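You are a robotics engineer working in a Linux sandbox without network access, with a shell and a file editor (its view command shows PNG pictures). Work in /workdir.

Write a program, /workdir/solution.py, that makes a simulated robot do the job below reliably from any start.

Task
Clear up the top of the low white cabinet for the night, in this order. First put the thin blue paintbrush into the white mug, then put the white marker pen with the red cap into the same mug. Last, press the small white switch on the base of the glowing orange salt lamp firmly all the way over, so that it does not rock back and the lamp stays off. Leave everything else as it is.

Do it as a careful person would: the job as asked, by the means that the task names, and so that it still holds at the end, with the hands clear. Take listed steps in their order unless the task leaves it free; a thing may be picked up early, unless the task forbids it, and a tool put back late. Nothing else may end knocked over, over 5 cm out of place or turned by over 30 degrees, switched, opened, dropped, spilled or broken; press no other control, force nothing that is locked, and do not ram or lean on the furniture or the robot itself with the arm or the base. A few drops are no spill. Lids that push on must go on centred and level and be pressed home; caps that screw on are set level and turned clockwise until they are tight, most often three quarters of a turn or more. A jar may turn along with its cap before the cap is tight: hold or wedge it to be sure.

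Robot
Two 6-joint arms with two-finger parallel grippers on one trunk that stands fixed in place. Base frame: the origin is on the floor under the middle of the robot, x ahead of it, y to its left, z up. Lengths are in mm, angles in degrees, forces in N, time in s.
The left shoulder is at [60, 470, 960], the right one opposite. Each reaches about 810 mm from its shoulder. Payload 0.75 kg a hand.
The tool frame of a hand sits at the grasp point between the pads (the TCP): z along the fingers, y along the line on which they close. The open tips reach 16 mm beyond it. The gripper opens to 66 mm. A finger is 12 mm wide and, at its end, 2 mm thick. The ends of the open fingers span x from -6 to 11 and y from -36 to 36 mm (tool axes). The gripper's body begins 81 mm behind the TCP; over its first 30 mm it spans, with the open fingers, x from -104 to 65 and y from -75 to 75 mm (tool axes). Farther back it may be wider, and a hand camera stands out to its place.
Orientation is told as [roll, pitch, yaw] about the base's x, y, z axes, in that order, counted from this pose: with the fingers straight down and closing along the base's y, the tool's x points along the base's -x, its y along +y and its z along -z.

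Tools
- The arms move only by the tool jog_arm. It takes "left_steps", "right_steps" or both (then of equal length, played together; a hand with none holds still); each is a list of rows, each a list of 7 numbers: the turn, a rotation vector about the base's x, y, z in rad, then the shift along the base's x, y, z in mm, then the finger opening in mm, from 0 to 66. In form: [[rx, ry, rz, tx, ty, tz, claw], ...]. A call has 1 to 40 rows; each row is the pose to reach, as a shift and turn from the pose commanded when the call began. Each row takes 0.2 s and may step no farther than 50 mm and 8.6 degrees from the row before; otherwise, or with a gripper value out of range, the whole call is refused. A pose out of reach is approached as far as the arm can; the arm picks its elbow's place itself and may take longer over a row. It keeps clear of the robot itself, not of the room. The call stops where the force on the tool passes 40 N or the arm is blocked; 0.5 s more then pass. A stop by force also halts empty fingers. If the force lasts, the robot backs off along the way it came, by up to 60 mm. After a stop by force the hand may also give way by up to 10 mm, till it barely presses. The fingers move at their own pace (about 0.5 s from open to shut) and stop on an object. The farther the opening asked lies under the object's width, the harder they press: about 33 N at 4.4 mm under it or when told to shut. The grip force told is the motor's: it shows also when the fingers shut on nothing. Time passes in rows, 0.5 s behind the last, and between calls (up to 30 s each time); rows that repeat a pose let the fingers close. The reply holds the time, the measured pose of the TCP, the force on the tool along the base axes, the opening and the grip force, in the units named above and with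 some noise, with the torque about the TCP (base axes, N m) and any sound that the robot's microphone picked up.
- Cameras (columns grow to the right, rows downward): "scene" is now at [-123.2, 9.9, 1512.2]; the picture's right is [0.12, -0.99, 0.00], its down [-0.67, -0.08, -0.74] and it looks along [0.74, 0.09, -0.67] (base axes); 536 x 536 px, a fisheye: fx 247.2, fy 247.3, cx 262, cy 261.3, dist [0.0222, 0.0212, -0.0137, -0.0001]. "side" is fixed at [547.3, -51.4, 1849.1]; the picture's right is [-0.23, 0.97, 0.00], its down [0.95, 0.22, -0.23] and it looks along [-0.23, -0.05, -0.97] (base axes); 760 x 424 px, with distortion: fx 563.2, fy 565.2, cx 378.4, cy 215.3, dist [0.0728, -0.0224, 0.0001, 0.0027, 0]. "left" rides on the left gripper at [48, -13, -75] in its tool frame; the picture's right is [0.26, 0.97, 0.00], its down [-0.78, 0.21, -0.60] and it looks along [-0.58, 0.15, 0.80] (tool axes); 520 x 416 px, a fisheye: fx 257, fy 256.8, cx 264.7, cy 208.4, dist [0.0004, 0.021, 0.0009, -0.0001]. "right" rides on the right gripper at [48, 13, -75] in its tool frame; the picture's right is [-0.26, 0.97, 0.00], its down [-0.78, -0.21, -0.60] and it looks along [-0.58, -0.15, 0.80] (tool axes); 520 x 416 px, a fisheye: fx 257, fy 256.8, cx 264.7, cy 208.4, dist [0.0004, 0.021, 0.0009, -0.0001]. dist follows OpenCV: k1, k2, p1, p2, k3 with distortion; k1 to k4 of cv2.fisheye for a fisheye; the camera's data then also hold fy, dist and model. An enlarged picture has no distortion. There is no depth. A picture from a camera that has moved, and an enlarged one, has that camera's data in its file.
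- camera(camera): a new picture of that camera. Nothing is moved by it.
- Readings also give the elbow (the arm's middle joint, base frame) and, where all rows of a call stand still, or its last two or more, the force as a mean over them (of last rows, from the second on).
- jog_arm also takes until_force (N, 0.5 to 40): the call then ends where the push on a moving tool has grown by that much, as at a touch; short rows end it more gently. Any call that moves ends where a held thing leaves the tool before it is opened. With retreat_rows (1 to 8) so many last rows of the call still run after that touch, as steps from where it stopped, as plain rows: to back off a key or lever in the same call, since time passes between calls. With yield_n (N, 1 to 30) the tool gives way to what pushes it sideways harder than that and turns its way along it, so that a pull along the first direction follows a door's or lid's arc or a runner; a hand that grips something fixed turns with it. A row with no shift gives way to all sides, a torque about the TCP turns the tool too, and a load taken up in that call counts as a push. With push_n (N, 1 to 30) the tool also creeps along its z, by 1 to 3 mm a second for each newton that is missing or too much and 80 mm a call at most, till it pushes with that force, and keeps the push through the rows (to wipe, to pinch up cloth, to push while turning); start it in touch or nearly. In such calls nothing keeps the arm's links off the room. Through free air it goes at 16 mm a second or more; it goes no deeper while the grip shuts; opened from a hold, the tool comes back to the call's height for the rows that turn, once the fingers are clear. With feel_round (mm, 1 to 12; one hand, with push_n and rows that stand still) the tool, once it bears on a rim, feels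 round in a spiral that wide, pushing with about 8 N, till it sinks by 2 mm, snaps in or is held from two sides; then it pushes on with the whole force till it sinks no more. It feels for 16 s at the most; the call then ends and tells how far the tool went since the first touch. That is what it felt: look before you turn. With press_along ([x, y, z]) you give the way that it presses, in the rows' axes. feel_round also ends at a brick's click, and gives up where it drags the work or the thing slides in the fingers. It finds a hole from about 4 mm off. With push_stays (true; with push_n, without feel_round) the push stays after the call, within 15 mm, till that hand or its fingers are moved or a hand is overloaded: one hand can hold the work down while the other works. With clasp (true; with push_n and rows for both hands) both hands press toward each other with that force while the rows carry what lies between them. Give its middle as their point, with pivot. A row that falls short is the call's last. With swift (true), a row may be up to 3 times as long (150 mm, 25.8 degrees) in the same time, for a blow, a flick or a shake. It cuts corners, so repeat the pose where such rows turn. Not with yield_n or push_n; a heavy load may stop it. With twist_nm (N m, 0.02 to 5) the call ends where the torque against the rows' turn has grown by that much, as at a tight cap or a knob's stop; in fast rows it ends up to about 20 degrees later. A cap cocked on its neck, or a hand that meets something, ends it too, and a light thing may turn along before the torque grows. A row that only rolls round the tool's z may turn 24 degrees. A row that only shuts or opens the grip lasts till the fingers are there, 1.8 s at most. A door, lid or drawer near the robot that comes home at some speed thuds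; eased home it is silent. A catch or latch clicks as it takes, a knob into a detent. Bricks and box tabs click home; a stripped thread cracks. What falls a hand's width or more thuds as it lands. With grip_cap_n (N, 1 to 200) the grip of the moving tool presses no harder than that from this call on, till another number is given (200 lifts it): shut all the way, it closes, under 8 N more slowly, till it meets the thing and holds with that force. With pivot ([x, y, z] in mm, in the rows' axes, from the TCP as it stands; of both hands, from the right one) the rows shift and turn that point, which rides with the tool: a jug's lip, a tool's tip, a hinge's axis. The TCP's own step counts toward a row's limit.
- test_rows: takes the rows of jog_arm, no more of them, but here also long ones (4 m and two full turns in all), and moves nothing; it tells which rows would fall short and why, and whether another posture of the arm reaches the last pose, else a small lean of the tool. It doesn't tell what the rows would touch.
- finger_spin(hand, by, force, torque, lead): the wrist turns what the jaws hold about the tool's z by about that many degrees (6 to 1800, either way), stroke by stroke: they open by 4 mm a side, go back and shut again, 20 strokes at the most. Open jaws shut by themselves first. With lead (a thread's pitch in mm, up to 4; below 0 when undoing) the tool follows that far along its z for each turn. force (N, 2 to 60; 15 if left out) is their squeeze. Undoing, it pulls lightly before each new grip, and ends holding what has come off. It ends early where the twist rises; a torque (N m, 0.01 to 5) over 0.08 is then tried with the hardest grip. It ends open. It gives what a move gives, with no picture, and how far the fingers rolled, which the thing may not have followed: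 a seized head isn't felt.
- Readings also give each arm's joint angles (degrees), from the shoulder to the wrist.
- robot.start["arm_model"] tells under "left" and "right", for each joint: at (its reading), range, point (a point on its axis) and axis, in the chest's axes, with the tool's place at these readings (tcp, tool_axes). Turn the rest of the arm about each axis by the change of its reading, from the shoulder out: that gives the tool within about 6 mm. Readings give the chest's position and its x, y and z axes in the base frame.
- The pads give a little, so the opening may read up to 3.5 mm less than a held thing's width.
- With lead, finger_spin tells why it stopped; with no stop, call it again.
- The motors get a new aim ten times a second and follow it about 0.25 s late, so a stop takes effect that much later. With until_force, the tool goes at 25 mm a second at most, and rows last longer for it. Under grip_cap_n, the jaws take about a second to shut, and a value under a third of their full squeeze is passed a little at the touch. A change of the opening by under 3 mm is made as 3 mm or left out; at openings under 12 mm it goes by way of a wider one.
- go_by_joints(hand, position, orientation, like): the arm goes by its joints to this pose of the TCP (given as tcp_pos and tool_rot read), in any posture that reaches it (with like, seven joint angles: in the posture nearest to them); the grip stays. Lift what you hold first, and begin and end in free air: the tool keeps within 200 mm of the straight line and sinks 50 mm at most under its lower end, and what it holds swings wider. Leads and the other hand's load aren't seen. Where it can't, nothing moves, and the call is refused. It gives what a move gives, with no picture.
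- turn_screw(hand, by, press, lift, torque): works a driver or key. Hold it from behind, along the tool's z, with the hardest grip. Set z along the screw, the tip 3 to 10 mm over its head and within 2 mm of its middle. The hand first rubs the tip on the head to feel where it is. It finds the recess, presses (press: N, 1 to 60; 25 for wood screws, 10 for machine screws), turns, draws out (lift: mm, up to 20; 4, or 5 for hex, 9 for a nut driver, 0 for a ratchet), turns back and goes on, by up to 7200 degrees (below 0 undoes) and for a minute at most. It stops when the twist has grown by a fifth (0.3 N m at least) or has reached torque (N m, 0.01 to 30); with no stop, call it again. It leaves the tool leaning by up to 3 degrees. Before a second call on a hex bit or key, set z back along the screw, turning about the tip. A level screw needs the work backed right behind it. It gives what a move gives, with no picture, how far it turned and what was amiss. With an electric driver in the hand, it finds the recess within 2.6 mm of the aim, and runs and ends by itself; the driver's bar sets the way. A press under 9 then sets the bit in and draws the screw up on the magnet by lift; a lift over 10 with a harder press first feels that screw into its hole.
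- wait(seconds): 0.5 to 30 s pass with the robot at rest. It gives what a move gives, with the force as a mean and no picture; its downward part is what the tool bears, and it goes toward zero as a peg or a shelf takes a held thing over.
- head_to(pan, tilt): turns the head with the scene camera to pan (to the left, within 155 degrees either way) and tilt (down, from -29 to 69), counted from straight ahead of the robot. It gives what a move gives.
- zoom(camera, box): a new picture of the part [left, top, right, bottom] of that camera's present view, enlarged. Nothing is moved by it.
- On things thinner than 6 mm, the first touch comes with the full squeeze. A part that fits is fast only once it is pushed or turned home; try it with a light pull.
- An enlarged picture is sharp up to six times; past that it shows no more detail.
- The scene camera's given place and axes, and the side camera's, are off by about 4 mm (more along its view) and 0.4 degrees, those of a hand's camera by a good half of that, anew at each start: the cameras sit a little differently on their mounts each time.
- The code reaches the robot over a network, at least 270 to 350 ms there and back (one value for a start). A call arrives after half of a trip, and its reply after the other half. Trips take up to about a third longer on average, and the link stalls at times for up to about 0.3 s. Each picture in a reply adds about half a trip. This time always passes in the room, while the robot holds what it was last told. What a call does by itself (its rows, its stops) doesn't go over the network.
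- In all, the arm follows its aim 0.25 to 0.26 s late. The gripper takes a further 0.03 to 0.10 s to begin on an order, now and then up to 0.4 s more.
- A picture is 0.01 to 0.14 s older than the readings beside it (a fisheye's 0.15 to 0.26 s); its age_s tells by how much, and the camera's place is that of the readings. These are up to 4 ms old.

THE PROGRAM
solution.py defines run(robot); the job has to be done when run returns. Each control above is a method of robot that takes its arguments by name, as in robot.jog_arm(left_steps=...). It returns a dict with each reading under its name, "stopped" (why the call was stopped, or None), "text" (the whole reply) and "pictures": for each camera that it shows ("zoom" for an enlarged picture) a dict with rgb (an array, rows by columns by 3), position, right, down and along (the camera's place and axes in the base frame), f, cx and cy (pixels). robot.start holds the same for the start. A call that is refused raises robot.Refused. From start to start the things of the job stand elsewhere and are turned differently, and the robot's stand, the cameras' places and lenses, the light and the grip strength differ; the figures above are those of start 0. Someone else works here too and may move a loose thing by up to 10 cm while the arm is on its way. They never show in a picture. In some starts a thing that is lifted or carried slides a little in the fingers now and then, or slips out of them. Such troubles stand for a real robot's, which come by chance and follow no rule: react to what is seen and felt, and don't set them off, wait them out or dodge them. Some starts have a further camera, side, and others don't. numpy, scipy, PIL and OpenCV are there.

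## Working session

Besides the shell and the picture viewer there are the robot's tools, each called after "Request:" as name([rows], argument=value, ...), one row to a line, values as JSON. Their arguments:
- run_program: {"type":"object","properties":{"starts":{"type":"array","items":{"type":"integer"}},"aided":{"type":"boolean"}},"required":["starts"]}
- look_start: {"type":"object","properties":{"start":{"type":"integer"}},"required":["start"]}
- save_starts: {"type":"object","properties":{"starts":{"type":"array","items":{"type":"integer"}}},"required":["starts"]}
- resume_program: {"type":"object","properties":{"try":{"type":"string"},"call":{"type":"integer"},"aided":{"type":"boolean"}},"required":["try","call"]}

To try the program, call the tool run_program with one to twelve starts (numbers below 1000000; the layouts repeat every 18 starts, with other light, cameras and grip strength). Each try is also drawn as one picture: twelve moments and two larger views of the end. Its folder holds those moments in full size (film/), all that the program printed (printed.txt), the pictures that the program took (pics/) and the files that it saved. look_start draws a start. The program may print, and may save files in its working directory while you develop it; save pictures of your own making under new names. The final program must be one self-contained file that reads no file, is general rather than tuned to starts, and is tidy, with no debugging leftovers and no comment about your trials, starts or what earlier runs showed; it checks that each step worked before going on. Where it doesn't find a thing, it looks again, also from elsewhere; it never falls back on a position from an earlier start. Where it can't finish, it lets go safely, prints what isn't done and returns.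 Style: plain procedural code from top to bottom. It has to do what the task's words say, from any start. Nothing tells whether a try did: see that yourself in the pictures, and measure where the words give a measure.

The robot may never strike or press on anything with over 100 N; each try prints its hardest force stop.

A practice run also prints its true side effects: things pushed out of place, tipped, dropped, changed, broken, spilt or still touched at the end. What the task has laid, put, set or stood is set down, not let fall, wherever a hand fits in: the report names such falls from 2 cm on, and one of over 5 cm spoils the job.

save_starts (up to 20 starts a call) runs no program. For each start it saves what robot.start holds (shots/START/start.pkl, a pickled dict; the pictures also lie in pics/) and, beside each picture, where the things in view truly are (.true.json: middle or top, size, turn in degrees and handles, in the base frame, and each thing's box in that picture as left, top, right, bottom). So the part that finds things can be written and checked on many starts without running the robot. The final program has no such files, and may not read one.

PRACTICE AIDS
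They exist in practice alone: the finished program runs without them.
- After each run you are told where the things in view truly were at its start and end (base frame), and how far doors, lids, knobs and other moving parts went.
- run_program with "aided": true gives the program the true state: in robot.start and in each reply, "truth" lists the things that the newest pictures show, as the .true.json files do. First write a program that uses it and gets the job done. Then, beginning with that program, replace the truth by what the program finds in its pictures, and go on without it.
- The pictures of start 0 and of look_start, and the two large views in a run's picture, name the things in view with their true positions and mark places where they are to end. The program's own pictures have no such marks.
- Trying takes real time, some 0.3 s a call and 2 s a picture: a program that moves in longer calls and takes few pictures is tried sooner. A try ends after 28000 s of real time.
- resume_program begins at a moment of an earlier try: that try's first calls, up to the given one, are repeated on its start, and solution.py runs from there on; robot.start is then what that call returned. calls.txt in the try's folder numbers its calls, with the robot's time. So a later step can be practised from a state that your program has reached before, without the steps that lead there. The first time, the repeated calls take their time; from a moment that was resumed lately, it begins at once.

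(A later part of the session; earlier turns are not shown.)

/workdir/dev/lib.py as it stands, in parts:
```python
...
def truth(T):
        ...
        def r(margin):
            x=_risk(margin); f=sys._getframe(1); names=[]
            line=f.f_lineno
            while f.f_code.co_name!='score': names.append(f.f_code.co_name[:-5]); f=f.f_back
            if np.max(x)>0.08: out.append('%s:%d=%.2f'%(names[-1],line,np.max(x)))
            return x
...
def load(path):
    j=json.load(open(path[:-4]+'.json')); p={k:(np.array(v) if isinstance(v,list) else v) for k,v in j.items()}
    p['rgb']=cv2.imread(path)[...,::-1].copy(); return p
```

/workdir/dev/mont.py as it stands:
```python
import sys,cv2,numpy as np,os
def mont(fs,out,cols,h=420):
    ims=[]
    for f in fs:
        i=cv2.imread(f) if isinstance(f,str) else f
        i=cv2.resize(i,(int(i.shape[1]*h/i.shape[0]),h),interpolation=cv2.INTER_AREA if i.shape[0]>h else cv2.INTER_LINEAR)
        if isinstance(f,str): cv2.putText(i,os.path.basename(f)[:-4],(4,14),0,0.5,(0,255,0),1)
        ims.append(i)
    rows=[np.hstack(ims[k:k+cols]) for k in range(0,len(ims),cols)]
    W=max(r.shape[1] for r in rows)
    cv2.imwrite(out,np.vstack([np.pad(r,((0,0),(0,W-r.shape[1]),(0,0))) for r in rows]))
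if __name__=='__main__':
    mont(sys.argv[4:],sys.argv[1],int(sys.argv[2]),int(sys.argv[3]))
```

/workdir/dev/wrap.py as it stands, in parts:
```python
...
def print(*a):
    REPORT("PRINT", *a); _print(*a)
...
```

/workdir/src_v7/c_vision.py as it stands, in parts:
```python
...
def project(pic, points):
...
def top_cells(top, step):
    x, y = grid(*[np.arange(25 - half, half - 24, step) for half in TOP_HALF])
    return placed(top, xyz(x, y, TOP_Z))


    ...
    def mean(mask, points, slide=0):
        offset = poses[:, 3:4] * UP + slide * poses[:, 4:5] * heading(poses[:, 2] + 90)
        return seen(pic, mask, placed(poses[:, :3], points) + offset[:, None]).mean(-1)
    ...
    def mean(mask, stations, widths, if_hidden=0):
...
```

Request:
run_program(starts=[226,234,239,240,241,242,244,245,246,247,248,249])

```text
start 226: the program ran to its end; ended at 275 s after 185 calls; force stops 0; side effects: none; picture: runs/044_start226/film.png
truly, at the start (base frame, mm): art brush middle [372.0, 278.0, 745.0], turned 145.0 degrees; mug middle [450.0, -219.0, 787.0], turned 37.0 degrees; marker pen middle [340.0, -141.0, 749.0], turned 91.0 degrees; lamp switch middle [420.0, -25.0, 764.0], slid to 5.0 (shut -5.0, open 5.0); lid middle [590.0, -310.0, 950.0], turned 90.0 degrees; salt lamp middle [489.0, -30.0, 840.0], turned 90.0 degrees; water bottle middle [590.0, -310.0, 846.0], turned 90.0 degrees; spray bottle trigger middle [602.0, -448.0, 965.0], turned to -0.0 degrees (shut 0.0, open 20.0); spray bottle middle [570.0, -430.0, 875.0], turned 150.0 degrees
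truly, at the end (base frame, mm): art brush middle [462.0, -251.0, 840.0], turned -47.0 degrees; mug middle [450.0, -219.0, 787.0], turned 37.0 degrees; marker pen middle [435.0, -251.0, 814.0], turned 76.0 degrees; lamp switch middle [420.0, -39.0, 764.0], slid to -5.0 (shut -5.0, open 5.0); spray bottle trigger middle [602.0, -448.0, 965.0], turned to -0.0 degrees (shut 0.0, open 20.0); lid middle [590.0, -310.0, 950.0], turned 90.0 degrees; spray bottle middle [570.0, -430.0, 875.0], turned 150.0 degrees
truly, parts that move: lamp switch slides from -5 (shut) to 5 (open) mm: 5 at the start, -5 to 5 on the way, -5 at the end; spray bottle trigger turns from 0 (shut) to 20 (open) degrees: -0 at the start, -0 to -0 on the way, -0 at the end; left cabinet door turns from 0 (shut) to 105 (open) degrees: 0 at the start, 0 to 0 on the way, 0 at the end; right cabinet door turns from 0 (shut) to 105 (open) degrees: 0 at the start, 0 to 0 on the way, 0 at the end
Done: put the paintbrush into the mug.
Done: put the marker into the mug.
Done: switch the lamp off.

start 234: the program ran to its end; ended at 287 s after 180 calls; force stops 1, the hardest at 40 N; side effects: none; picture: runs/044_start234/film.png
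truly, at the start (base frame, mm): art brush middle [488.0, 260.0, 745.0], turned -61.0 degrees; mug middle [460.0, -401.0, 787.0], turned -22.0 degrees; marker pen middle [454.0, -117.0, 749.0], turned 166.0 degrees; lamp switch middle [470.0, 25.0, 764.0], slid to 5.0 (shut -5.0, open 5.0); salt lamp middle [539.0, 20.0, 840.0], turned 90.0 degrees; lid middle [640.0, -260.0, 950.0], turned 90.0 degrees; water bottle middle [640.0, -260.0, 846.0], turned 90.0 degrees; spray bottle middle [620.0, -380.0, 875.0], turned 150.0 degrees
truly, at the end (base frame, mm): art brush middle [472.0, -377.0, 840.0], turned 43.0 degrees; mug middle [460.0, -401.0, 787.0], turned -22.0 degrees; marker pen middle [454.0, -380.0, 813.0], turned 44.0 degrees; lamp switch middle [470.0, 13.0, 764.0], slid to -5.0 (shut -5.0, open 5.0)
truly, parts that move: lamp switch slides from -5 (shut) to 5 (open) mm: 5 at the start, -5 to 5 on the way, -5 at the end; left cabinet door turns from 0 (shut) to 105 (open) degrees: 0 at the start, 0 to 0 on the way, 0 at the end; right cabinet door turns from 0 (shut) to 105 (open) degrees: 0 at the start, 0 to 0 on the way, 0 at the end; spray bottle trigger turns from 0 (shut) to 20 (open) degrees: -0 at the start, -0 to -0 on the way, -0 at the end
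Done: put the paintbrush into the mug.
Done: put the marker into the mug.
Done: switch the lamp off.

start 239: the program ran to its end; ended at 319 s after 194 calls; force stops 0; side effects: none; picture: runs/044_start239/film.png
truly, at the start (base frame, mm): art brush middle [513.0, 300.0, 745.0], turned -93.0 degrees; mug middle [552.0, -398.0, 787.0], turned 129.0 degrees; marker pen middle [522.0, -222.0, 749.0], turned 108.0 degrees; lamp switch middle [570.0, 25.0, 764.0], slid to 5.0 (shut -5.0, open 5.0); salt lamp middle [638.0, 20.0, 840.0], turned 90.0 degrees; lid middle [740.0, -260.0, 950.0], turned 90.0 degrees; water bottle middle [740.0, -260.0, 846.0], turned 90.0 degrees; spray bottle middle [720.0, -380.0, 875.0], turned 150.0 degrees
truly, at the end (base frame, mm): art brush middle [594.0, -396.0, 841.0], turned 44.0 degrees; mug middle [552.0, -398.0, 787.0], turned 129.0 degrees; marker pen middle [573.0, -399.0, 812.0], turned 43.0 degrees; lamp switch middle [570.0, 15.0, 764.0], slid to -5.0 (shut -5.0, open 5.0)
truly, parts that move: lamp switch slides from -5 (shut) to 5 (open) mm: 5 at the start, -5 to 5 on the way, -5 at the end; left cabinet door turns from 0 (shut) to 105 (open) degrees: 0 at the start, 0 to 0 on the way, 0 at the end; right cabinet door turns from 0 (shut) to 105 (open) degrees: 0 at the start, 0 to 0 on the way, 0 at the end
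Trying again: the brush lies otherwise than it seemed.
Done: put the paintbrush into the mug.
Done: put the marker into the mug.
Done: switch the lamp off.

start 240: the program ran to its end; ended at 320 s after 201 calls; force stops 0; side effects: none; picture: runs/044_start240/film.png
truly, at the start (base frame, mm): art brush middle [396.0, 272.0, 745.0], turned 71.0 degrees; mug middle [341.0, -430.0, 787.0], turned -159.0 degrees; marker pen middle [396.0, -188.0, 749.0], turned -145.0 degrees; lamp switch middle [420.0, -25.0, 764.0], slid to 5.0 (shut -5.0, open 5.0); salt lamp middle [489.0, -30.0, 840.0], turned 90.0 degrees; lid middle [590.0, -310.0, 950.0], turned 90.0 degrees; salt lamp cord middle [593.0, 159.0, 755.0]; salt lamp plug middle [688.0, 210.0, 860.0], turned -90.0 degrees; water bottle middle [590.0, -310.0, 846.0], turned 90.0 degrees; spray bottle trigger middle [602.0, -448.0, 965.0], turned to -0.0 degrees (shut 0.0, open 20.0)
truly, at the end (base frame, mm): art brush middle [390.0, -409.0, 841.0], turned 44.0 degrees; mug middle [341.0, -430.0, 787.0], turned -159.0 degrees; marker pen middle [370.0, -412.0, 813.0], turned 42.0 degrees; lamp switch middle [420.0, -38.0, 764.0], slid to -5.0 (shut -5.0, open 5.0); spray bottle trigger middle [602.0, -448.0, 965.0], turned to -0.0 degrees (shut 0.0, open 20.0); lid middle [590.0, -310.0, 950.0], turned 90.0 degrees; spray bottle middle [570.0, -430.0, 875.0], turned 150.0 degrees
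truly, parts that move: lamp switch slides from -5 (shut) to 5 (open) mm: 5 at the start, -5 to 5 on the way, -5 at the end; spray bottle trigger turns from 0 (shut) to 20 (open) degrees: -0 at the start, -0 to -0 on the way, -0 at the end; left cabinet door turns from 0 (shut) to 105 (open) degrees: 0 at the start, 0 to 0 on the way, 0 at the end; right cabinet door turns from 0 (shut) to 105 (open) degrees: 0 at the start, 0 to 0 on the way, 0 at the end
Trying again: the brush lies otherwise than it seemed.
Done: put the paintbrush into the mug.
Done: put the marker into the mug.
Done: switch the lamp off.

start 241: the program ran to its end; ended at 305 s after 198 calls; force stops 0; side effects: none; picture: runs/044_start241/film.png
truly, at the start (base frame, mm): art brush middle [417.0, 309.0, 745.0], turned -119.0 degrees; mug middle [434.0, -384.0, 787.0], turned -70.0 degrees; marker pen middle [428.0, -182.0, 749.0], turned -47.0 degrees; lamp switch middle [470.0, 25.0, 764.0], slid to 5.0 (shut -5.0, open 5.0); salt lamp middle [539.0, 20.0, 840.0], turned 90.0 degrees; lid middle [640.0, -260.0, 950.0], turned 90.0 degrees; water bottle middle [640.0, -260.0, 846.0], turned 90.0 degrees; spray bottle trigger middle [652.0, -398.0, 965.0], turned to -0.0 degrees (shut 0.0, open 20.0); salt lamp cord middle [643.0, 209.0, 755.0]; spray bottle middle [620.0, -380.0, 875.0], turned 150.0 degrees
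truly, at the end (base frame, mm): art brush middle [456.0, -349.0, 840.0], turned 21.0 degrees; mug middle [434.0, -384.0, 787.0], turned -70.0 degrees; marker pen middle [444.0, -366.0, 812.0], turned -159.0 degrees; lamp switch middle [470.0, 15.0, 764.0], slid to -5.0 (shut -5.0, open 5.0)
truly, parts that move: lamp switch slides from -5 (shut) to 5 (open) mm: 5 at the start, -5 to 5 on the way, -5 at the end; spray bottle trigger turns from 0 (shut) to 20 (open) degrees: -0 at the start, -0 to -0 on the way, -0 at the end; left cabinet door turns from 0 (shut) to 105 (open) degrees: 0 at the start, 0 to 0 on the way, 0 at the end; right cabinet door turns from 0 (shut) to 105 (open) degrees: 0 at the start, 0 to 0 on the way, 0 at the end
Done: put the paintbrush into the mug.
Done: put the marker into the mug.
Done: switch the lamp off.

start 242: the program ran to its end; ended at 394 s after 241 calls; force stops 0; side effects: none; picture: runs/044_start242/film.png
truly, at the start (base frame, mm): art brush middle [545.0, 277.0, 745.0], turned -48.0 degrees; mug middle [609.0, -141.0, 787.0], turned 142.0 degrees; marker pen middle [476.0, -165.0, 749.0], turned 75.0 degrees; lamp switch middle [570.0, 25.0, 764.0], slid to 5.0 (shut -5.0, open 5.0); salt lamp middle [639.0, 20.0, 840.0], turned 90.0 degrees; lid middle [740.0, -260.0, 950.0], turned 90.0 degrees
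truly, at the end (base frame, mm): art brush middle [653.0, -171.0, 840.0], turned -36.0 degrees; mug middle [613.0, -141.0, 787.0], turned 137.0 degrees; marker pen middle [632.0, -174.0, 814.0], turned 117.0 degrees; lamp switch middle [570.0, 15.0, 764.0], slid to -5.0 (shut -5.0, open 5.0)
truly, parts that move: lamp switch slides from -5 (shut) to 5 (open) mm: 5 at the start, -5 to 5 on the way, -5 at the end; left cabinet door turns from 0 (shut) to 105 (open) degrees: 0 at the start, 0 to 0 on the way, 0 at the end; right cabinet door turns from 0 (shut) to 105 (open) degrees: 0 at the start, 0 to 0 on the way, 0 at the end
Trying again: the left arm's move ended early (stopped in row 9 (left hand): the held thing left the tool; the commanded pose is now the measured one).
Trying again: the right arm's move ended early (stopped in row 4 (right hand): the held thing left the tool; the commanded pose is now the measured one).
Done: put the paintbrush into the mug.
Done: put the marker into the mug.
Done: switch the lamp off.

start 244: the program ran to its end; ended at 343 s after 215 calls; force stops 0; side effects: none; picture: runs/044_start244/film.png
truly, at the start (base frame, mm): art brush middle [372.0, 278.0, 745.0], turned 145.0 degrees; mug middle [450.0, -219.0, 787.0], turned 37.0 degrees; marker pen middle [340.0, -141.0, 749.0], turned 91.0 degrees; lamp switch middle [420.0, -25.0, 764.0], slid to 5.0 (shut -5.0, open 5.0); salt lamp middle [489.0, -30.0, 840.0], turned 90.0 degrees; lid middle [590.0, -310.0, 950.0], turned 90.0 degrees; water bottle middle [590.0, -310.0, 846.0], turned 90.0 degrees; spray bottle trigger middle [602.0, -448.0, 965.0], turned to -0.0 degrees (shut 0.0, open 20.0); spray bottle middle [570.0, -430.0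, 875.0], turned 150.0 degrees; salt lamp cord middle [593.0, 159.0, 755.0]
truly, at the end (base frame, mm): art brush middle [460.0, -253.0, 840.0], turned -48.0 degrees; mug middle [450.0, -219.0, 787.0], turned 37.0 degrees; marker pen middle [434.0, -252.0, 814.0], turned -150.0 degrees; lamp switch middle [420.0, -36.0, 764.0], slid to -5.0 (shut -5.0, open 5.0); spray bottle trigger middle [602.0, -448.0, 965.0], turned to -0.0 degrees (shut 0.0, open 20.0); lid middle [590.0, -310.0, 950.0], turned 90.0 degrees; spray bottle middle [570.0, -430.0, 875.0], turned 150.0 degrees
truly, parts that move: lamp switch slides from -5 (shut) to 5 (open) mm: 5 at the start, -5 to 5 on the way, -5 at the end; spray bottle trigger turns from 0 (shut) to 20 (open) degrees: -0 at the start, -0 to -0 on the way, -0 at the end; left cabinet door turns from 0 (shut) to 105 (open) degrees: 0 at the start, 0 to 0 on the way, 0 at the end; right cabinet door turns from 0 (shut) to 105 (open) degrees: 0 at the start, 0 to 0 on the way, 0 at the end
Trying again: the right arm's move ended early (stopped in row 4 (right hand): the held thing left the tool; the commanded pose is now the measured one).
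Done: put the paintbrush into the mug.
Done: put the marker into the mug.
Done: switch the lamp off.

start 245: the program ran to its end; ended at 291 s after 186 calls; force stops 0; side effects: none; picture: runs/044_start245/film.png
truly, at the start (base frame, mm): art brush middle [517.0, 309.0, 745.0], turned 146.0 degrees; mug middle [513.0, -391.0, 787.0], turned 170.0 degrees; marker pen middle [484.0, -130.0, 749.0], turned -106.0 degrees; lamp switch middle [570.0, 25.0, 764.0], slid to 5.0 (shut -5.0, open 5.0); salt lamp middle [639.0, 20.0, 840.0], turned 90.0 degrees; lid middle [740.0, -260.0, 950.0], turned 90.0 degrees
truly, at the end (base frame, mm): art brush middle [555.0, -371.0, 840.0], turned 54.0 degrees; mug middle [513.0, -391.0, 787.0], turned 171.0 degrees; marker pen middle [536.0, -379.0, 812.0], turned 54.0 degrees; lamp switch middle [570.0, 15.0, 764.0], slid to -5.0 (shut -5.0, open 5.0)
truly, parts that move: lamp switch slides from -5 (shut) to 5 (open) mm: 5 at the start, -5 to 5 on the way, -5 at the end; left cabinet door turns from 0 (shut) to 105 (open) degrees: 0 at the start, 0 to 0 on the way, 0 at the end; right cabinet door turns from 0 (shut) to 105 (open) degrees: 0 at the start, 0 to 0 on the way, 0 at the end
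Done: put the paintbrush into the mug.
Done: put the marker into the mug.
Done: switch the lamp off.

start 246: the program ran to its end; ended at 298 s after 189 calls; force stops 0; side effects: none; picture: runs/044_start246/film.png
truly, at the start (base frame, mm): art brush middle [383.0, 161.0, 745.0], turned 155.0 degrees; mug middle [384.0, -314.0, 787.0], turned -69.0 degrees; marker pen middle [404.0, -161.0, 749.0], turned -11.0 degrees; lamp switch middle [420.0, -25.0, 764.0], slid to 5.0 (shut -5.0, open 5.0); salt lamp middle [489.0, -30.0, 840.0], turned 90.0 degrees; lid middle [590.0, -310.0, 950.0], turned 90.0 degrees; spray bottle trigger middle [602.0, -448.0, 965.0], turned to -0.0 degrees (shut 0.0, open 20.0); water bottle middle [590.0, -310.0, 846.0], turned 90.0 degrees; salt lamp cord middle [593.0, 159.0, 755.0]; spray bottle middle [570.0, -430.0, 875.0], turned 150.0 degrees
truly, at the end (base frame, mm): art brush middle [392.0, -327.0, 839.0], turned -69.0 degrees; mug middle [384.0, -314.0, 787.0], turned -69.0 degrees; marker pen middle [371.0, -311.0, 814.0], turned 40.0 degrees; lamp switch middle [420.0, -35.0, 764.0], slid to -5.0 (shut -5.0, open 5.0); spray bottle trigger middle [602.0, -448.0, 965.0], turned to -0.0 degrees (shut 0.0, open 20.0); lid middle [590.0, -310.0, 950.0], turned 90.0 degrees; spray bottle middle [570.0, -430.0, 875.0], turned 150.0 degrees
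truly, parts that move: lamp switch slides from -5 (shut) to 5 (open) mm: 5 at the start, -5 to 5 on the way, -5 at the end; spray bottle trigger turns from 0 (shut) to 20 (open) degrees: -0 at the start, -0 to -0 on the way, -0 at the end; left cabinet door turns from 0 (shut) to 105 (open) degrees: 0 at the start, 0 to 0 on the way, 0 at the end; right cabinet door turns from 0 (shut) to 105 (open) degrees: 0 at the start, 0 to 0 on the way, 0 at the end
Done: put the paintbrush into the mug.
Done: put the marker into the mug.
Done: switch the lamp off.

start 247: the program ran to its end; ended at 257 s after 159 calls; force stops 0; side effects: none; picture: runs/044_start247/film.png
truly, at the start (base frame, mm): art brush middle [486.0, -13.0, 745.0], turned -133.0 degrees; mug middle [521.0, -589.0, 787.0], turned 1.0 degrees; marker pen middle [542.0, -466.0, 749.0], turned 50.0 degrees; lamp switch middle [520.0, -225.0, 764.0], slid to 5.0 (shut -5.0, open 5.0)
truly, at the end (base frame, mm): art brush middle [532.0, -573.0, 841.0], turned 15.0 degrees; mug middle [521.0, -590.0, 787.0], turned 1.0 degrees; marker pen middle [495.0, -583.0, 809.0], turned 94.0 degrees; lamp switch middle [520.0, -235.0, 764.0], slid to -5.0 (shut -5.0, open 5.0)
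truly, parts that move: lamp switch slides from -5 (shut) to 5 (open) mm: 5 at the start, -5 to 5 on the way, -5 at the end; left cabinet door turns from 0 (shut) to 105 (open) degrees: 0 at the start, 0 to 0 on the way, 0 at the end; right cabinet door turns from 0 (shut) to 105 (open) degrees: 0 at the start, 0 to 0 on the way, 0 at the end
Trying again: the brush lies otherwise than it seemed.
Done: put the paintbrush into the mug.
Done: put the marker into the mug.
Done: switch the lamp off.

start 248: the program ran to its end; ended at 301 s after 187 calls; force stops 0; side effects: none; picture: runs/044_start248/film.png
truly, at the start (base frame, mm): art brush middle [430.0, 298.0, 745.0], turned 14.0 degrees; mug middle [464.0, -328.0, 787.0], turned 0.0 degrees; marker pen middle [453.0, -121.0, 749.0], turned -173.0 degrees; lamp switch middle [470.0, 25.0, 764.0], slid to 5.0 (shut -5.0, open 5.0); salt lamp middle [539.0, 20.0, 840.0], turned 90.0 degrees; lid middle [640.0, -260.0, 950.0], turned 90.0 degrees; salt lamp cord middle [643.0, 209.0, 755.0]
truly, at the end (base frame, mm): art brush middle [475.0, -344.0, 839.0], turned -28.0 degrees; mug middle [464.0, -328.0, 787.0], turned 0.0 degrees; marker pen middle [454.0, -321.0, 814.0], turned 45.0 degrees; lamp switch middle [470.0, 15.0, 764.0], slid to -5.0 (shut -5.0, open 5.0)
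truly, parts that move: lamp switch slides from -5 (shut) to 5 (open) mm: 5 at the start, -5 to 5 on the way, -5 at the end; left cabinet door turns from 0 (shut) to 105 (open) degrees: 0 at the start, 0 to 0 on the way, 0 at the end; right cabinet door turns from 0 (shut) to 105 (open) degrees: 0 at the start, 0 to 0 on the way, 0 at the end
Done: put the paintbrush into the mug.
Done: put the marker into the mug.
Done: switch the lamp off.

start 249: the program ran to its end; ended at 222 s after 149 calls; force stops 0; side effects: none; picture: runs/044_start249/film.png
truly, at the start (base frame, mm): art brush middle [450.0, 109.0, 745.0], turned -82.0 degrees; mug middle [574.0, -247.0, 787.0], turned 138.0 degrees; marker pen middle [408.0, -165.0, 749.0], turned 86.0 degrees; lamp switch middle [520.0, -25.0, 764.0], slid to 5.0 (shut -5.0, open 5.0); lid middle [690.0, -310.0, 950.0], turned 90.0 degrees; salt lamp middle [589.0, -30.0, 840.0], turned 90.0 degrees; spray bottle trigger middle [702.0, -448.0, 965.0], turned to -0.0 degrees (shut 0.0, open 20.0); water bottle middle [690.0, -310.0, 846.0], turned 90.0 degrees; spray bottle middle [670.0, -430.0, 875.0], turned 150.0 degrees; salt lamp cord middle [693.0, 159.0, 755.0]
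truly, at the end (base frame, mm): art brush middle [572.0, -228.0, 839.0], turned 123.0 degrees; mug middle [574.0, -247.0, 787.0], turned 138.0 degrees; marker pen middle [600.0, -252.0, 814.0], turned 46.0 degrees; lamp switch middle [520.0, -36.0, 764.0], slid to -5.0 (shut -5.0, open 5.0)
truly, parts that move: lamp switch slides from -5 (shut) to 5 (open) mm: 5 at the start, -5 to 5 on the way, -5 at the end; spray bottle trigger turns from 0 (shut) to 20 (open) degrees: -0 at the start, -0 to -0 on the way, -0 at the end; left cabinet door turns from 0 (shut) to 105 (open) degrees: 0 at the start, 0 to 0 on the way, 0 at the end; right cabinet door turns from 0 (shut) to 105 (open) degrees: 0 at the start, 0 to 0 on the way, 0 at the end
Done: put the paintbrush into the mug.
Done: put the marker into the mug.
Done: switch the lamp off.
```

```bash
cd /workdir; cat dev/ends.py; python3 dev/ends.py 044
```

```text
import sys,glob; sys.path.insert(0,'/workdir/dev')
from mont import mont
import cv2,numpy as np
ims=[]
for d in sorted(sum([glob.glob('/workdir/runs/%s*'%p) for p in sys.argv[1:]],[])):
    Z=sorted(glob.glob(d+'/pics/*_zoom.png'))[-3:]
    a=np.hstack([cv2.imread(z) for z in (Z[1],Z[0])]); a=cv2.resize(a,(320,160),interpolation=cv2.INTER_AREA); cv2.putText(a,d[-3:],(4,14),0,0.5,(0,255,0),1); ims.append(a)
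mont(ims,'/tmp/ends.png',4,160)
```

View /tmp/ends.png

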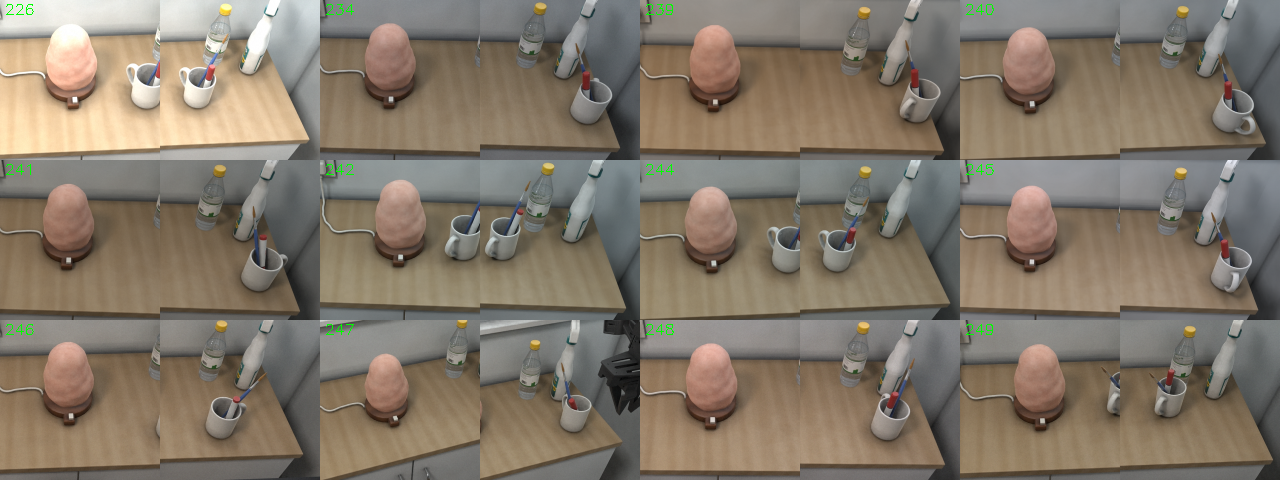

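```bash
cd /workdir; python3 dev/t48.py 0 "[0]" 044_start226
```

```text
226 10 e  0 wide 5.0/0.0 zoom 5.4/0.2 top  5.2 mug  6.5 (0.89) tab  7.6 (0.95) tall 13 | b 0.92 e 8.0 a  1 | m 0.79 e 7.4 a  1 || end 0.2/0.0 mug 0.65 tab 0.94 knob 5.0 off b 0.67 m 0.61
```

Request:
save_starts(starts=[1040,1041,1042,1043,1044,1045,1046,1047,1048,1049,1050,1051,1052,1053,1054,1055,1056,1057,1058,1059])

```text
shots/1040: start.pkl, pics/000_scene.true.json, pics/000_right.true.json, pics/000_left.true.json, pics/000_side.true.json
shots/1041: start.pkl, pics/000_scene.true.json, pics/000_right.true.json, pics/000_left.true.json, pics/000_side.true.json
shots/1042: start.pkl, pics/000_scene.true.json, pics/000_right.true.json, pics/000_left.true.json, pics/000_side.true.json
shots/1043: start.pkl, pics/000_scene.true.json, pics/000_right.true.json, pics/000_left.true.json, pics/000_side.true.json
shots/1044: start.pkl, pics/000_scene.true.json, pics/000_right.true.json, pics/000_left.true.json, pics/000_side.true.json
shots/1045: start.pkl, pics/000_scene.true.json, pics/000_right.true.json, pics/000_left.true.json, pics/000_side.true.json
shots/1046: start.pkl, pics/000_scene.true.json, pics/000_right.true.json, pics/000_left.true.json, pics/000_side.true.json
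shots/1047: start.pkl, pics/000_scene.true.json, pics/000_right.true.json, pics/000_left.true.json, pics/000_side.true.json
shots/1048: start.pkl, pics/000_scene.true.json, pics/000_right.true.json, pics/000_left.true.json, pics/000_side.true.json
shots/1049: start.pkl, pics/000_scene.true.json, pics/000_right.true.json, pics/000_left.true.json, pics/000_side.true.json
shots/1050: start.pkl, pics/000_scene.true.json, pics/000_right.true.json, pics/000_left.true.json, pics/000_side.true.json
shots/1051: start.pkl, pics/000_scene.true.json, pics/000_right.true.json, pics/000_left.true.json, pics/000_side.true.json
shots/1052: start.pkl, pics/000_scene.true.json, pics/000_right.true.json, pics/000_left.true.json, pics/000_side.true.json
shots/1053: start.pkl, pics/000_scene.true.json, pics/000_right.true.json, pics/000_left.true.json, pics/000_side.true.json
shots/1054: start.pkl, pics/000_scene.true.json, pics/000_right.true.json, pics/000_left.true.json, pics/000_side.true.json
shots/1055: start.pkl, pics/000_scene.true.json, pics/000_right.true.json, pics/000_left.true.json, pics/000_side.true.json
shots/1056: start.pkl, pics/000_scene.true.json, pics/000_right.true.json, pics/000_left.true.json, pics/000_side.true.json
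shots/1057: start.pkl, pics/000_scene.true.json, pics/000_right.true.json, pics/000_left.true.json, pics/000_side.true.json
shots/1058: start.pkl, pics/000_scene.true.json, pics/000_right.true.json, pics/000_left.true.json, pics/000_side.true.json
shots/1059: start.pkl, pics/000_scene.true.json, pics/000_right.true.json, pics/000_left.true.json, pics/000_side.true.json
```

Request:
save_starts(starts=[1060,1061,1062,1063,1064,1065,1066,1067,1068,1069,1070,1071,1072,1073,1074,1075,1076,1077,1078,1079])

```text
shots/1060: start.pkl, pics/000_scene.true.json, pics/000_right.true.json, pics/000_left.true.json, pics/000_side.true.json
shots/1061: start.pkl, pics/000_scene.true.json, pics/000_right.true.json, pics/000_left.true.json, pics/000_side.true.json
shots/1062: start.pkl, pics/000_scene.true.json, pics/000_right.true.json, pics/000_left.true.json, pics/000_side.true.json
shots/1063: start.pkl, pics/000_scene.true.json, pics/000_right.true.json, pics/000_left.true.json, pics/000_side.true.json
shots/1064: start.pkl, pics/000_scene.true.json, pics/000_right.true.json, pics/000_left.true.json, pics/000_side.true.json
shots/1065: start.pkl, pics/000_scene.true.json, pics/000_right.true.json, pics/000_left.true.json, pics/000_side.true.json
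shots/1066: start.pkl, pics/000_scene.true.json, pics/000_right.true.json, pics/000_left.true.json, pics/000_side.true.json
shots/1067: start.pkl, pics/000_scene.true.json, pics/000_right.true.json, pics/000_left.true.json, pics/000_side.true.json
shots/1068: start.pkl, pics/000_scene.true.json, pics/000_right.true.json, pics/000_left.true.json, pics/000_side.true.json
shots/1069: start.pkl, pics/000_scene.true.json, pics/000_right.true.json, pics/000_left.true.json, pics/000_side.true.json
shots/1070: start.pkl, pics/000_scene.true.json, pics/000_right.true.json, pics/000_left.true.json, pics/000_side.true.json
shots/1071: start.pkl, pics/000_scene.true.json, pics/000_right.true.json, pics/000_left.true.json, pics/000_side.true.json
shots/1072: start.pkl, pics/000_scene.true.json, pics/000_right.true.json, pics/000_left.true.json, pics/000_side.true.json
shots/1073: start.pkl, pics/000_scene.true.json, pics/000_right.true.json, pics/000_left.true.json, pics/000_side.true.json
shots/1074: start.pkl, pics/000_scene.true.json, pics/000_right.true.json, pics/000_left.true.json, pics/000_side.true.json
shots/1075: start.pkl, pics/000_scene.true.json, pics/000_right.true.json, pics/000_left.true.json, pics/000_side.true.json
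shots/1076: start.pkl, pics/000_scene.true.json, pics/000_right.true.json, pics/000_left.true.json, pics/000_side.true.json
shots/1077: start.pkl, pics/000_scene.true.json, pics/000_right.true.json, pics/000_left.true.json, pics/000_side.true.json
shots/1078: start.pkl, pics/000_scene.true.json, pics/000_right.true.json, pics/000_left.true.json, pics/000_side.true.json
shots/1079: start.pkl, pics/000_scene.true.json, pics/000_right.true.json, pics/000_left.true.json, pics/000_side.true.json
```

Request:
save_starts(starts=[1080,1081,1082,1083,1084,1085,1086,1087,1088,1089,1090,1091,1092,1093,1094,1095,1096,1097,1098,1099])

```text
shots/1080: start.pkl, pics/000_scene.true.json, pics/000_right.true.json, pics/000_left.true.json, pics/000_side.true.json
shots/1081: start.pkl, pics/000_scene.true.json, pics/000_right.true.json, pics/000_left.true.json, pics/000_side.true.json
shots/1082: start.pkl, pics/000_scene.true.json, pics/000_right.true.json, pics/000_left.true.json, pics/000_side.true.json
shots/1083: start.pkl, pics/000_scene.true.json, pics/000_right.true.json, pics/000_left.true.json, pics/000_side.true.json
shots/1084: start.pkl, pics/000_scene.true.json, pics/000_right.true.json, pics/000_left.true.json, pics/000_side.true.json
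shots/1085: start.pkl, pics/000_scene.true.json, pics/000_right.true.json, pics/000_left.true.json, pics/000_side.true.json
shots/1086: start.pkl, pics/000_scene.true.json, pics/000_right.true.json, pics/000_left.true.json, pics/000_side.true.json
shots/1087: start.pkl, pics/000_scene.true.json, pics/000_right.true.json, pics/000_left.true.json, pics/000_side.true.json
shots/1088: start.pkl, pics/000_scene.true.json, pics/000_right.true.json, pics/000_left.true.json, pics/000_side.true.json
shots/1089: start.pkl, pics/000_scene.true.json, pics/000_right.true.json, pics/000_left.true.json, pics/000_side.true.json
shots/1090: start.pkl, pics/000_scene.true.json, pics/000_right.true.json, pics/000_left.true.json, pics/000_side.true.json
shots/1091: start.pkl, pics/000_scene.true.json, pics/000_right.true.json, pics/000_left.true.json, pics/000_side.true.json
shots/1092: start.pkl, pics/000_scene.true.json, pics/000_right.true.json, pics/000_left.true.json, pics/000_side.true.json
shots/1093: start.pkl, pics/000_scene.true.json, pics/000_right.true.json, pics/000_left.true.json, pics/000_side.true.json
shots/1094: start.pkl, pics/000_scene.true.json, pics/000_right.true.json, pics/000_left.true.json, pics/000_side.true.json
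shots/1095: start.pkl, pics/000_scene.true.json, pics/000_right.true.json, pics/000_left.true.json, pics/000_side.true.json
shots/1096: start.pkl, pics/000_scene.true.json, pics/000_right.true.json, pics/000_left.true.json, pics/000_side.true.json
shots/1097: start.pkl, pics/000_scene.true.json, pics/000_right.true.json, pics/000_left.true.json, pics/000_side.true.json
shots/1098: start.pkl, pics/000_scene.true.json, pics/000_right.true.json, pics/000_left.true.json, pics/000_side.true.json
shots/1099: start.pkl, pics/000_scene.true.json, pics/000_right.true.json, pics/000_left.true.json, pics/000_side.true.json
```

Request:
save_starts(starts=[1100,1101,1102,1103,1104,1105,1106,1107,1108,1109,1110,1111,1112,1113,1114,1115,1116,1117,1118,1119])

```text
shots/1100: start.pkl, pics/000_scene.true.json, pics/000_right.true.json, pics/000_left.true.json, pics/000_side.true.json
shots/1101: start.pkl, pics/000_scene.true.json, pics/000_right.true.json, pics/000_left.true.json, pics/000_side.true.json
shots/1102: start.pkl, pics/000_scene.true.json, pics/000_right.true.json, pics/000_left.true.json, pics/000_side.true.json
shots/1103: start.pkl, pics/000_scene.true.json, pics/000_right.true.json, pics/000_left.true.json, pics/000_side.true.json
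shots/1104: start.pkl, pics/000_scene.true.json, pics/000_right.true.json, pics/000_left.true.json, pics/000_side.true.json
shots/1105: start.pkl, pics/000_scene.true.json, pics/000_right.true.json, pics/000_left.true.json, pics/000_side.true.json
shots/1106: start.pkl, pics/000_scene.true.json, pics/000_right.true.json, pics/000_left.true.json, pics/000_side.true.json
shots/1107: start.pkl, pics/000_scene.true.json, pics/000_right.true.json, pics/000_left.true.json, pics/000_side.true.json
shots/1108: start.pkl, pics/000_scene.true.json, pics/000_right.true.json, pics/000_left.true.json, pics/000_side.true.json
shots/1109: start.pkl, pics/000_scene.true.json, pics/000_right.true.json, pics/000_left.true.json, pics/000_side.true.json
shots/1110: start.pkl, pics/000_scene.true.json, pics/000_right.true.json, pics/000_left.true.json, pics/000_side.true.json
shots/1111: start.pkl, pics/000_scene.true.json, pics/000_right.true.json, pics/000_left.true.json, pics/000_side.true.json
shots/1112: start.pkl, pics/000_scene.true.json, pics/000_right.true.json, pics/000_left.true.json, pics/000_side.true.json
shots/1113: start.pkl, pics/000_scene.true.json, pics/000_right.true.json, pics/000_left.true.json, pics/000_side.true.json
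shots/1114: start.pkl, pics/000_scene.true.json, pics/000_right.true.json, pics/000_left.true.json, pics/000_side.true.json
shots/1115: start.pkl, pics/000_scene.true.json, pics/000_right.true.json, pics/000_left.true.json, pics/000_side.true.json
shots/1116: start.pkl, pics/000_scene.true.json, pics/000_right.true.json, pics/000_left.true.json, pics/000_side.true.json
shots/1117: start.pkl, pics/000_scene.true.json, pics/000_right.true.json, pics/000_left.true.json, pics/000_side.true.json
shots/1118: start.pkl, pics/000_scene.true.json, pics/000_right.true.json, pics/000_left.true.json, pics/000_side.true.json
shots/1119: start.pkl, pics/000_scene.true.json, pics/000_right.true.json, pics/000_left.true.json, pics/000_side.true.json
```

Request:
save_starts(starts=[1120,1121,1122,1123,1124,1125,1126,1127,1128,1129,1130,1131,1132,1133,1134,1135,1136,1137,1138,1139])

```text
shots/1120: start.pkl, pics/000_scene.true.json, pics/000_right.true.json, pics/000_left.true.json, pics/000_side.true.json
shots/1121: start.pkl, pics/000_scene.true.json, pics/000_right.true.json, pics/000_left.true.json, pics/000_side.true.json
shots/1122: start.pkl, pics/000_scene.true.json, pics/000_right.true.json, pics/000_left.true.json, pics/000_side.true.json
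shots/1123: start.pkl, pics/000_scene.true.json, pics/000_right.true.json, pics/000_left.true.json, pics/000_side.true.json
shots/1124: start.pkl, pics/000_scene.true.json, pics/000_right.true.json, pics/000_left.true.json, pics/000_side.true.json
shots/1125: start.pkl, pics/000_scene.true.json, pics/000_right.true.json, pics/000_left.true.json, pics/000_side.true.json
shots/1126: start.pkl, pics/000_scene.true.json, pics/000_right.true.json, pics/000_left.true.json, pics/000_side.true.json
shots/1127: start.pkl, pics/000_scene.true.json, pics/000_right.true.json, pics/000_left.true.json, pics/000_side.true.json
shots/1128: start.pkl, pics/000_scene.true.json, pics/000_right.true.json, pics/000_left.true.json, pics/000_side.true.json
shots/1129: start.pkl, pics/000_scene.true.json, pics/000_right.true.json, pics/000_left.true.json, pics/000_side.true.json
shots/1130: start.pkl, pics/000_scene.true.json, pics/000_right.true.json, pics/000_left.true.json, pics/000_side.true.json
shots/1131: start.pkl, pics/000_scene.true.json, pics/000_right.true.json, pics/000_left.true.json, pics/000_side.true.json
shots/1132: start.pkl, pics/000_scene.true.json, pics/000_right.true.json, pics/000_left.true.json, pics/000_side.true.json
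shots/1133: start.pkl, pics/000_scene.true.json, pics/000_right.true.json, pics/000_left.true.json, pics/000_side.true.json
shots/1134: start.pkl, pics/000_scene.true.json, pics/000_right.true.json, pics/000_left.true.json, pics/000_side.true.json
shots/1135: start.pkl, pics/000_scene.true.json, pics/000_right.true.json, pics/000_left.true.json, pics/000_side.true.json
shots/1136: start.pkl, pics/000_scene.true.json, pics/000_right.true.json, pics/000_left.true.json, pics/000_side.true.json
shots/1137: start.pkl, pics/000_scene.true.json, pics/000_right.true.json, pics/000_left.true.json, pics/000_side.true.json
shots/1138: start.pkl, pics/000_scene.true.json, pics/000_right.true.json, pics/000_left.true.json, pics/000_side.true.json
shots/1139: start.pkl, pics/000_scene.true.json, pics/000_right.true.json, pics/000_left.true.json, pics/000_side.true.json
```

Request:
save_starts(starts=[1140,1141,1142,1143,1144,1145,1146,1147,1148,1149,1150,1151,1152,1153,1154,1155,1156,1157,1158,1159])

```text
shots/1140: start.pkl, pics/000_scene.true.json, pics/000_right.true.json, pics/000_left.true.json, pics/000_side.true.json
shots/1141: start.pkl, pics/000_scene.true.json, pics/000_right.true.json, pics/000_left.true.json, pics/000_side.true.json
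shots/1142: start.pkl, pics/000_scene.true.json, pics/000_right.true.json, pics/000_left.true.json, pics/000_side.true.json
shots/1143: start.pkl, pics/000_scene.true.json, pics/000_right.true.json, pics/000_left.true.json, pics/000_side.true.json
shots/1144: start.pkl, pics/000_scene.true.json, pics/000_right.true.json, pics/000_left.true.json, pics/000_side.true.json
shots/1145: start.pkl, pics/000_scene.true.json, pics/000_right.true.json, pics/000_left.true.json, pics/000_side.true.json
shots/1146: start.pkl, pics/000_scene.true.json, pics/000_right.true.json, pics/000_left.true.json, pics/000_side.true.json
shots/1147: start.pkl, pics/000_scene.true.json, pics/000_right.true.json, pics/000_left.true.json, pics/000_side.true.json
shots/1148: start.pkl, pics/000_scene.true.json, pics/000_right.true.json, pics/000_left.true.json, pics/000_side.true.json
shots/1149: start.pkl, pics/000_scene.true.json, pics/000_right.true.json, pics/000_left.true.json, pics/000_side.true.json
shots/1150: start.pkl, pics/000_scene.true.json, pics/000_right.true.json, pics/000_left.true.json, pics/000_side.true.json
shots/1151: start.pkl, pics/000_scene.true.json, pics/000_right.true.json, pics/000_left.true.json, pics/000_side.true.json
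shots/1152: start.pkl, pics/000_scene.true.json, pics/000_right.true.json, pics/000_left.true.json, pics/000_side.true.json
shots/1153: start.pkl, pics/000_scene.true.json, pics/000_right.true.json, pics/000_left.true.json, pics/000_side.true.json
shots/1154: start.pkl, pics/000_scene.true.json, pics/000_right.true.json, pics/000_left.true.json, pics/000_side.true.json
shots/1155: start.pkl, pics/000_scene.true.json, pics/000_right.true.json, pics/000_left.true.json, pics/000_side.true.json
shots/1156: start.pkl, pics/000_scene.true.json, pics/000_right.true.json, pics/000_left.true.json, pics/000_side.true.json
shots/1157: start.pkl, pics/000_scene.true.json, pics/000_right.true.json, pics/000_left.true.json, pics/000_side.true.json
shots/1158: start.pkl, pics/000_scene.true.json, pics/000_right.true.json, pics/000_left.true.json, pics/000_side.true.json
shots/1159: start.pkl, pics/000_scene.true.json, pics/000_right.true.json, pics/000_left.true.json, pics/000_side.true.json
```

Request:
save_starts(starts=[1160,1161,1162,1163,1164,1165,1166,1167,1168,1169,1170,1171,1172,1173,1174,1175,1176,1177,1178,1179])

```text
shots/1160: start.pkl, pics/000_scene.true.json, pics/000_right.true.json, pics/000_left.true.json, pics/000_side.true.json
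shots/1161: start.pkl, pics/000_scene.true.json, pics/000_right.true.json, pics/000_left.true.json, pics/000_side.true.json
shots/1162: start.pkl, pics/000_scene.true.json, pics/000_right.true.json, pics/000_left.true.json, pics/000_side.true.json
shots/1163: start.pkl, pics/000_scene.true.json, pics/000_right.true.json, pics/000_left.true.json, pics/000_side.true.json
shots/1164: start.pkl, pics/000_scene.true.json, pics/000_right.true.json, pics/000_left.true.json, pics/000_side.true.json
shots/1165: start.pkl, pics/000_scene.true.json, pics/000_right.true.json, pics/000_left.true.json, pics/000_side.true.json
shots/1166: start.pkl, pics/000_scene.true.json, pics/000_right.true.json, pics/000_left.true.json, pics/000_side.true.json
shots/1167: start.pkl, pics/000_scene.true.json, pics/000_right.true.json, pics/000_left.true.json, pics/000_side.true.json
shots/1168: start.pkl, pics/000_scene.true.json, pics/000_right.true.json, pics/000_left.true.json, pics/000_side.true.json
shots/1169: start.pkl, pics/000_scene.true.json, pics/000_right.true.json, pics/000_left.true.json, pics/000_side.true.json
shots/1170: start.pkl, pics/000_scene.true.json, pics/000_right.true.json, pics/000_left.true.json, pics/000_side.true.json
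shots/1171: start.pkl, pics/000_scene.true.json, pics/000_right.true.json, pics/000_left.true.json, pics/000_side.true.json
shots/1172: start.pkl, pics/000_scene.true.json, pics/000_right.true.json, pics/000_left.true.json, pics/000_side.true.json
shots/1173: start.pkl, pics/000_scene.true.json, pics/000_right.true.json, pics/000_left.true.json, pics/000_side.true.json
shots/1174: start.pkl, pics/000_scene.true.json, pics/000_right.true.json, pics/000_left.true.json, pics/000_side.true.json
shots/1175: start.pkl, pics/000_scene.true.json, pics/000_right.true.json, pics/000_left.true.json, pics/000_side.true.json
shots/1176: start.pkl, pics/000_scene.true.json, pics/000_right.true.json, pics/000_left.true.json, pics/000_side.true.json
shots/1177: start.pkl, pics/000_scene.true.json, pics/000_right.true.json, pics/000_left.true.json, pics/000_side.true.json
shots/1178: start.pkl, pics/000_scene.true.json, pics/000_right.true.json, pics/000_left.true.json, pics/000_side.true.json
shots/1179: start.pkl, pics/000_scene.true.json, pics/000_right.true.json, pics/000_left.true.json, pics/000_side.true.json
```

Request:
save_starts(starts=[1180,1181,1182,1183,1184,1185,1186,1187,1188,1189,1190,1191,1192,1193,1194,1195,1196,1197,1198,1199])

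```text
shots/1180: start.pkl, pics/000_scene.true.json, pics/000_right.true.json, pics/000_left.true.json, pics/000_side.true.json
shots/1181: start.pkl, pics/000_scene.true.json, pics/000_right.true.json, pics/000_left.true.json, pics/000_side.true.json
shots/1182: start.pkl, pics/000_scene.true.json, pics/000_right.true.json, pics/000_left.true.json, pics/000_side.true.json
shots/1183: start.pkl, pics/000_scene.true.json, pics/000_right.true.json, pics/000_left.true.json, pics/000_side.true.json
shots/1184: start.pkl, pics/000_scene.true.json, pics/000_right.true.json, pics/000_left.true.json, pics/000_side.true.json
shots/1185: start.pkl, pics/000_scene.true.json, pics/000_right.true.json, pics/000_left.true.json, pics/000_side.true.json
shots/1186: start.pkl, pics/000_scene.true.json, pics/000_right.true.json, pics/000_left.true.json, pics/000_side.true.json
shots/1187: start.pkl, pics/000_scene.true.json, pics/000_right.true.json, pics/000_left.true.json, pics/000_side.true.json
shots/1188: start.pkl, pics/000_scene.true.json, pics/000_right.true.json, pics/000_left.true.json, pics/000_side.true.json
shots/1189: start.pkl, pics/000_scene.true.json, pics/000_right.true.json, pics/000_left.true.json, pics/000_side.true.json
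shots/1190: start.pkl, pics/000_scene.true.json, pics/000_right.true.json, pics/000_left.true.json, pics/000_side.true.json
shots/1191: start.pkl, pics/000_scene.true.json, pics/000_right.true.json, pics/000_left.true.json, pics/000_side.true.json
shots/1192: start.pkl, pics/000_scene.true.json, pics/000_right.true.json, pics/000_left.true.json, pics/000_side.true.json
shots/1193: start.pkl, pics/000_scene.true.json, pics/000_right.true.json, pics/000_left.true.json, pics/000_side.true.json
shots/1194: start.pkl, pics/000_scene.true.json, pics/000_right.true.json, pics/000_left.true.json, pics/000_side.true.json
shots/1195: start.pkl, pics/000_scene.true.json, pics/000_right.true.json, pics/000_left.true.json, pics/000_side.true.json
shots/1196: start.pkl, pics/000_scene.true.json, pics/000_right.true.json, pics/000_left.true.json, pics/000_side.true.json
shots/1197: start.pkl, pics/000_scene.true.json, pics/000_right.true.json, pics/000_left.true.json, pics/000_side.true.json
shots/1198: start.pkl, pics/000_scene.true.json, pics/000_right.true.json, pics/000_left.true.json, pics/000_side.true.json
shots/1199: start.pkl, pics/000_scene.true.json, pics/000_right.true.json, pics/000_left.true.json, pics/000_side.true.json
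```

```bash
cd /workdir; cat > dev/t50.py <<'E'
"""extreme cameras among start pictures: exposure, cast, grain, sharpness"""
exec(open('/workdir/dev/lib.py').read())
np.set_printoptions(precision=2)
seen_n=set(); rows=[]
TT={k:truth(pickle.load(open('/workdir/data/survey%d.pkl'%k,'rb'))[0]) for k in range(18)}
for d in sorted(glob.glob('/workdir/runs/0*_start*'),reverse=True)+glob.glob('/workdir/shots/*'):
    n=int(d.split('start')[-1].split('/')[-1].split('_')[0])
    if n in seen_n or not os.path.exists(d+'/pics/000_scene.png') or not os.path.exists(d+'/pics/000_left.png'): continue
    seen_n.add(n); T=TT[n%18]; row=[n]
    for cam in ('scene','left','right'):
        p=load(d+'/pics/000_%s.png'%cam)
        cells=top_cells(T['top'],10); px=project(p,cells).astype(int); h,w=p['rgb'].shape[:2]
        px=px[(px[:,0]>=0)&(px[:,0]<w)&(px[:,1]>=0)&(px[:,1]<h)]
        f=p['rgb'].astype(np.float32); hp=(f-cv2.GaussianBlur(f,(0,0),1.5)).mean(-1)
        c=f[px[:,1],px[:,0]]; ok=(c[:,0]>1.15*c[:,2])&(c[:,0]>60); c=c[ok]+6
        if len(c)<20: row+=[np.nan]*5; continue
        g=cv2.GaussianBlur(f.mean(-1),(0,0),.7); g2=cv2.GaussianBlur(g,(0,0),2)
        G=lambda a: np.percentile(np.hypot(cv2.Sobel(a,-1,1,0),cv2.Sobel(a,-1,0,1)),99)
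        row+=[np.median(c[:,0])-6,np.median(np.log(c[:,0]/c[:,1])),np.median(np.log(c[:,1]/c[:,2])),100*np.median(abs(hp[px[:,1],px[:,0]][ok]))/np.median(c[:,1]),G(g)/G(g2)]
    rows.append(row)
rows=np.array(rows); np.save('/tmp/ext.npy',rows); print(len(rows))
for i,cam in enumerate(('scene','left','right')):
  for j,name in enumerate(('red','rg','gb','grain','sharp')):
    k=1+5*i+j; r=rows[~np.isnan(rows[:,k])]; r=r[np.argsort(r[:,k])]
    F=lambda a:' '.join('%d:%.3g'%(x[0],x[k]) for x in a)
    print(cam,name,'median %.3g'%np.median(r[:,k]),'| low',F(r[:4]),'| high',F(r[-5:]))
E
python3 dev/t50.py
```

```text
422
scene red median 119 | low 220:86 1089:90 1020:91 1095:92 | high 56:152 1139:153 1199:155 122:178 226:181
scene rg median 0.158 | low 164:0.0202 201:0.0741 68:0.0741 58:0.0786 | high 189:0.231 1143:0.245 69:0.25 1036:0.257 202:0.267
scene gb median 0.221 | low 164:0.158 1026:0.164 68:0.166 31:0.168 | high 179:0.277 1143:0.277 202:0.285 69:0.288 1036:0.297
scene grain median 1.17 | low 21:0.78 6:0.784 1122:0.787 228:0.792 | high 69:2.17 1132:2.22 27:2.23 1106:2.23 1009:2.24
scene sharp median 2.19 | low 122:1.66 1166:1.67 1199:1.68 1004:1.69 | high 1193:2.51 1160:2.51 220:2.52 80:2.53 73:2.54
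left red median 189 | low 1094:97 1107:136 1134:144 45:145 | high 38:232 20:234 1067:234 1058:235 1194:241
left rg median 0.144 | low 92:0.0546 27:0.0634 61:0.0677 211:0.0796 | high 1092:0.211 1093:0.213 175:0.217 1121:0.22 24:0.241
left gb median 0.209 | low 1094:0.0599 115:0.153 2:0.155 89:0.156 | high 1092:0.26 207:0.261 201:0.261 99:0.267 24:0.268
left grain median 0.611 | low 30:0.347 17:0.355 1068:0.362 122:0.363 | high 1018:1.15 45:1.16 1193:1.18 62:1.29 1094:5.14
left sharp median 1.79 | low 115:1.54 212:1.54 162:1.55 199:1.55 | high 82:1.99 46:2 7:2 75:2.01 85:2.01
right red median 162 | low 1115:121 1062:131 1038:133 1107:134 | high 56:204 1093:204 1112:214 241:215 1199:221
right rg median 0.144 | low 105:0.0306 1012:0.0625 216:0.0677 235:0.0695 | high 86:0.214 64:0.217 1153:0.225 1091:0.236 1097:0.239
right gb median 0.213 | low 14:0.135 16:0.146 105:0.146 206:0.155 | high 1091:0.269 1151:0.27 86:0.272 1097:0.274 61:0.276
right grain median 0.697 | low 60:0.364 244:0.367 1048:0.369 1029:0.378 | high 1065:1.25 1153:1.25 1101:1.31 103:1.33 1189:1.35
right sharp median 1.78 | low 1197:1.53 82:1.54 76:1.54 194:1.55 | high 1065:1.97 58:1.97 1036:1.97 1080:1.98 234:1.99
```

```bash
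cd /workdir; python3 dev/mont.py /tmp/m.png 4 330 shots/1094/pics/000_left.png shots/1094/pics/000_right.png shots/1094/pics/000_scene.png shots/1194/pics/000_left.png shots/1199/pics/000_right.png shots/1115/pics/000_right.png shots/1036/pics/000_scene.png shots/1107/pics/000_left.png
```

```text
(no output)
```

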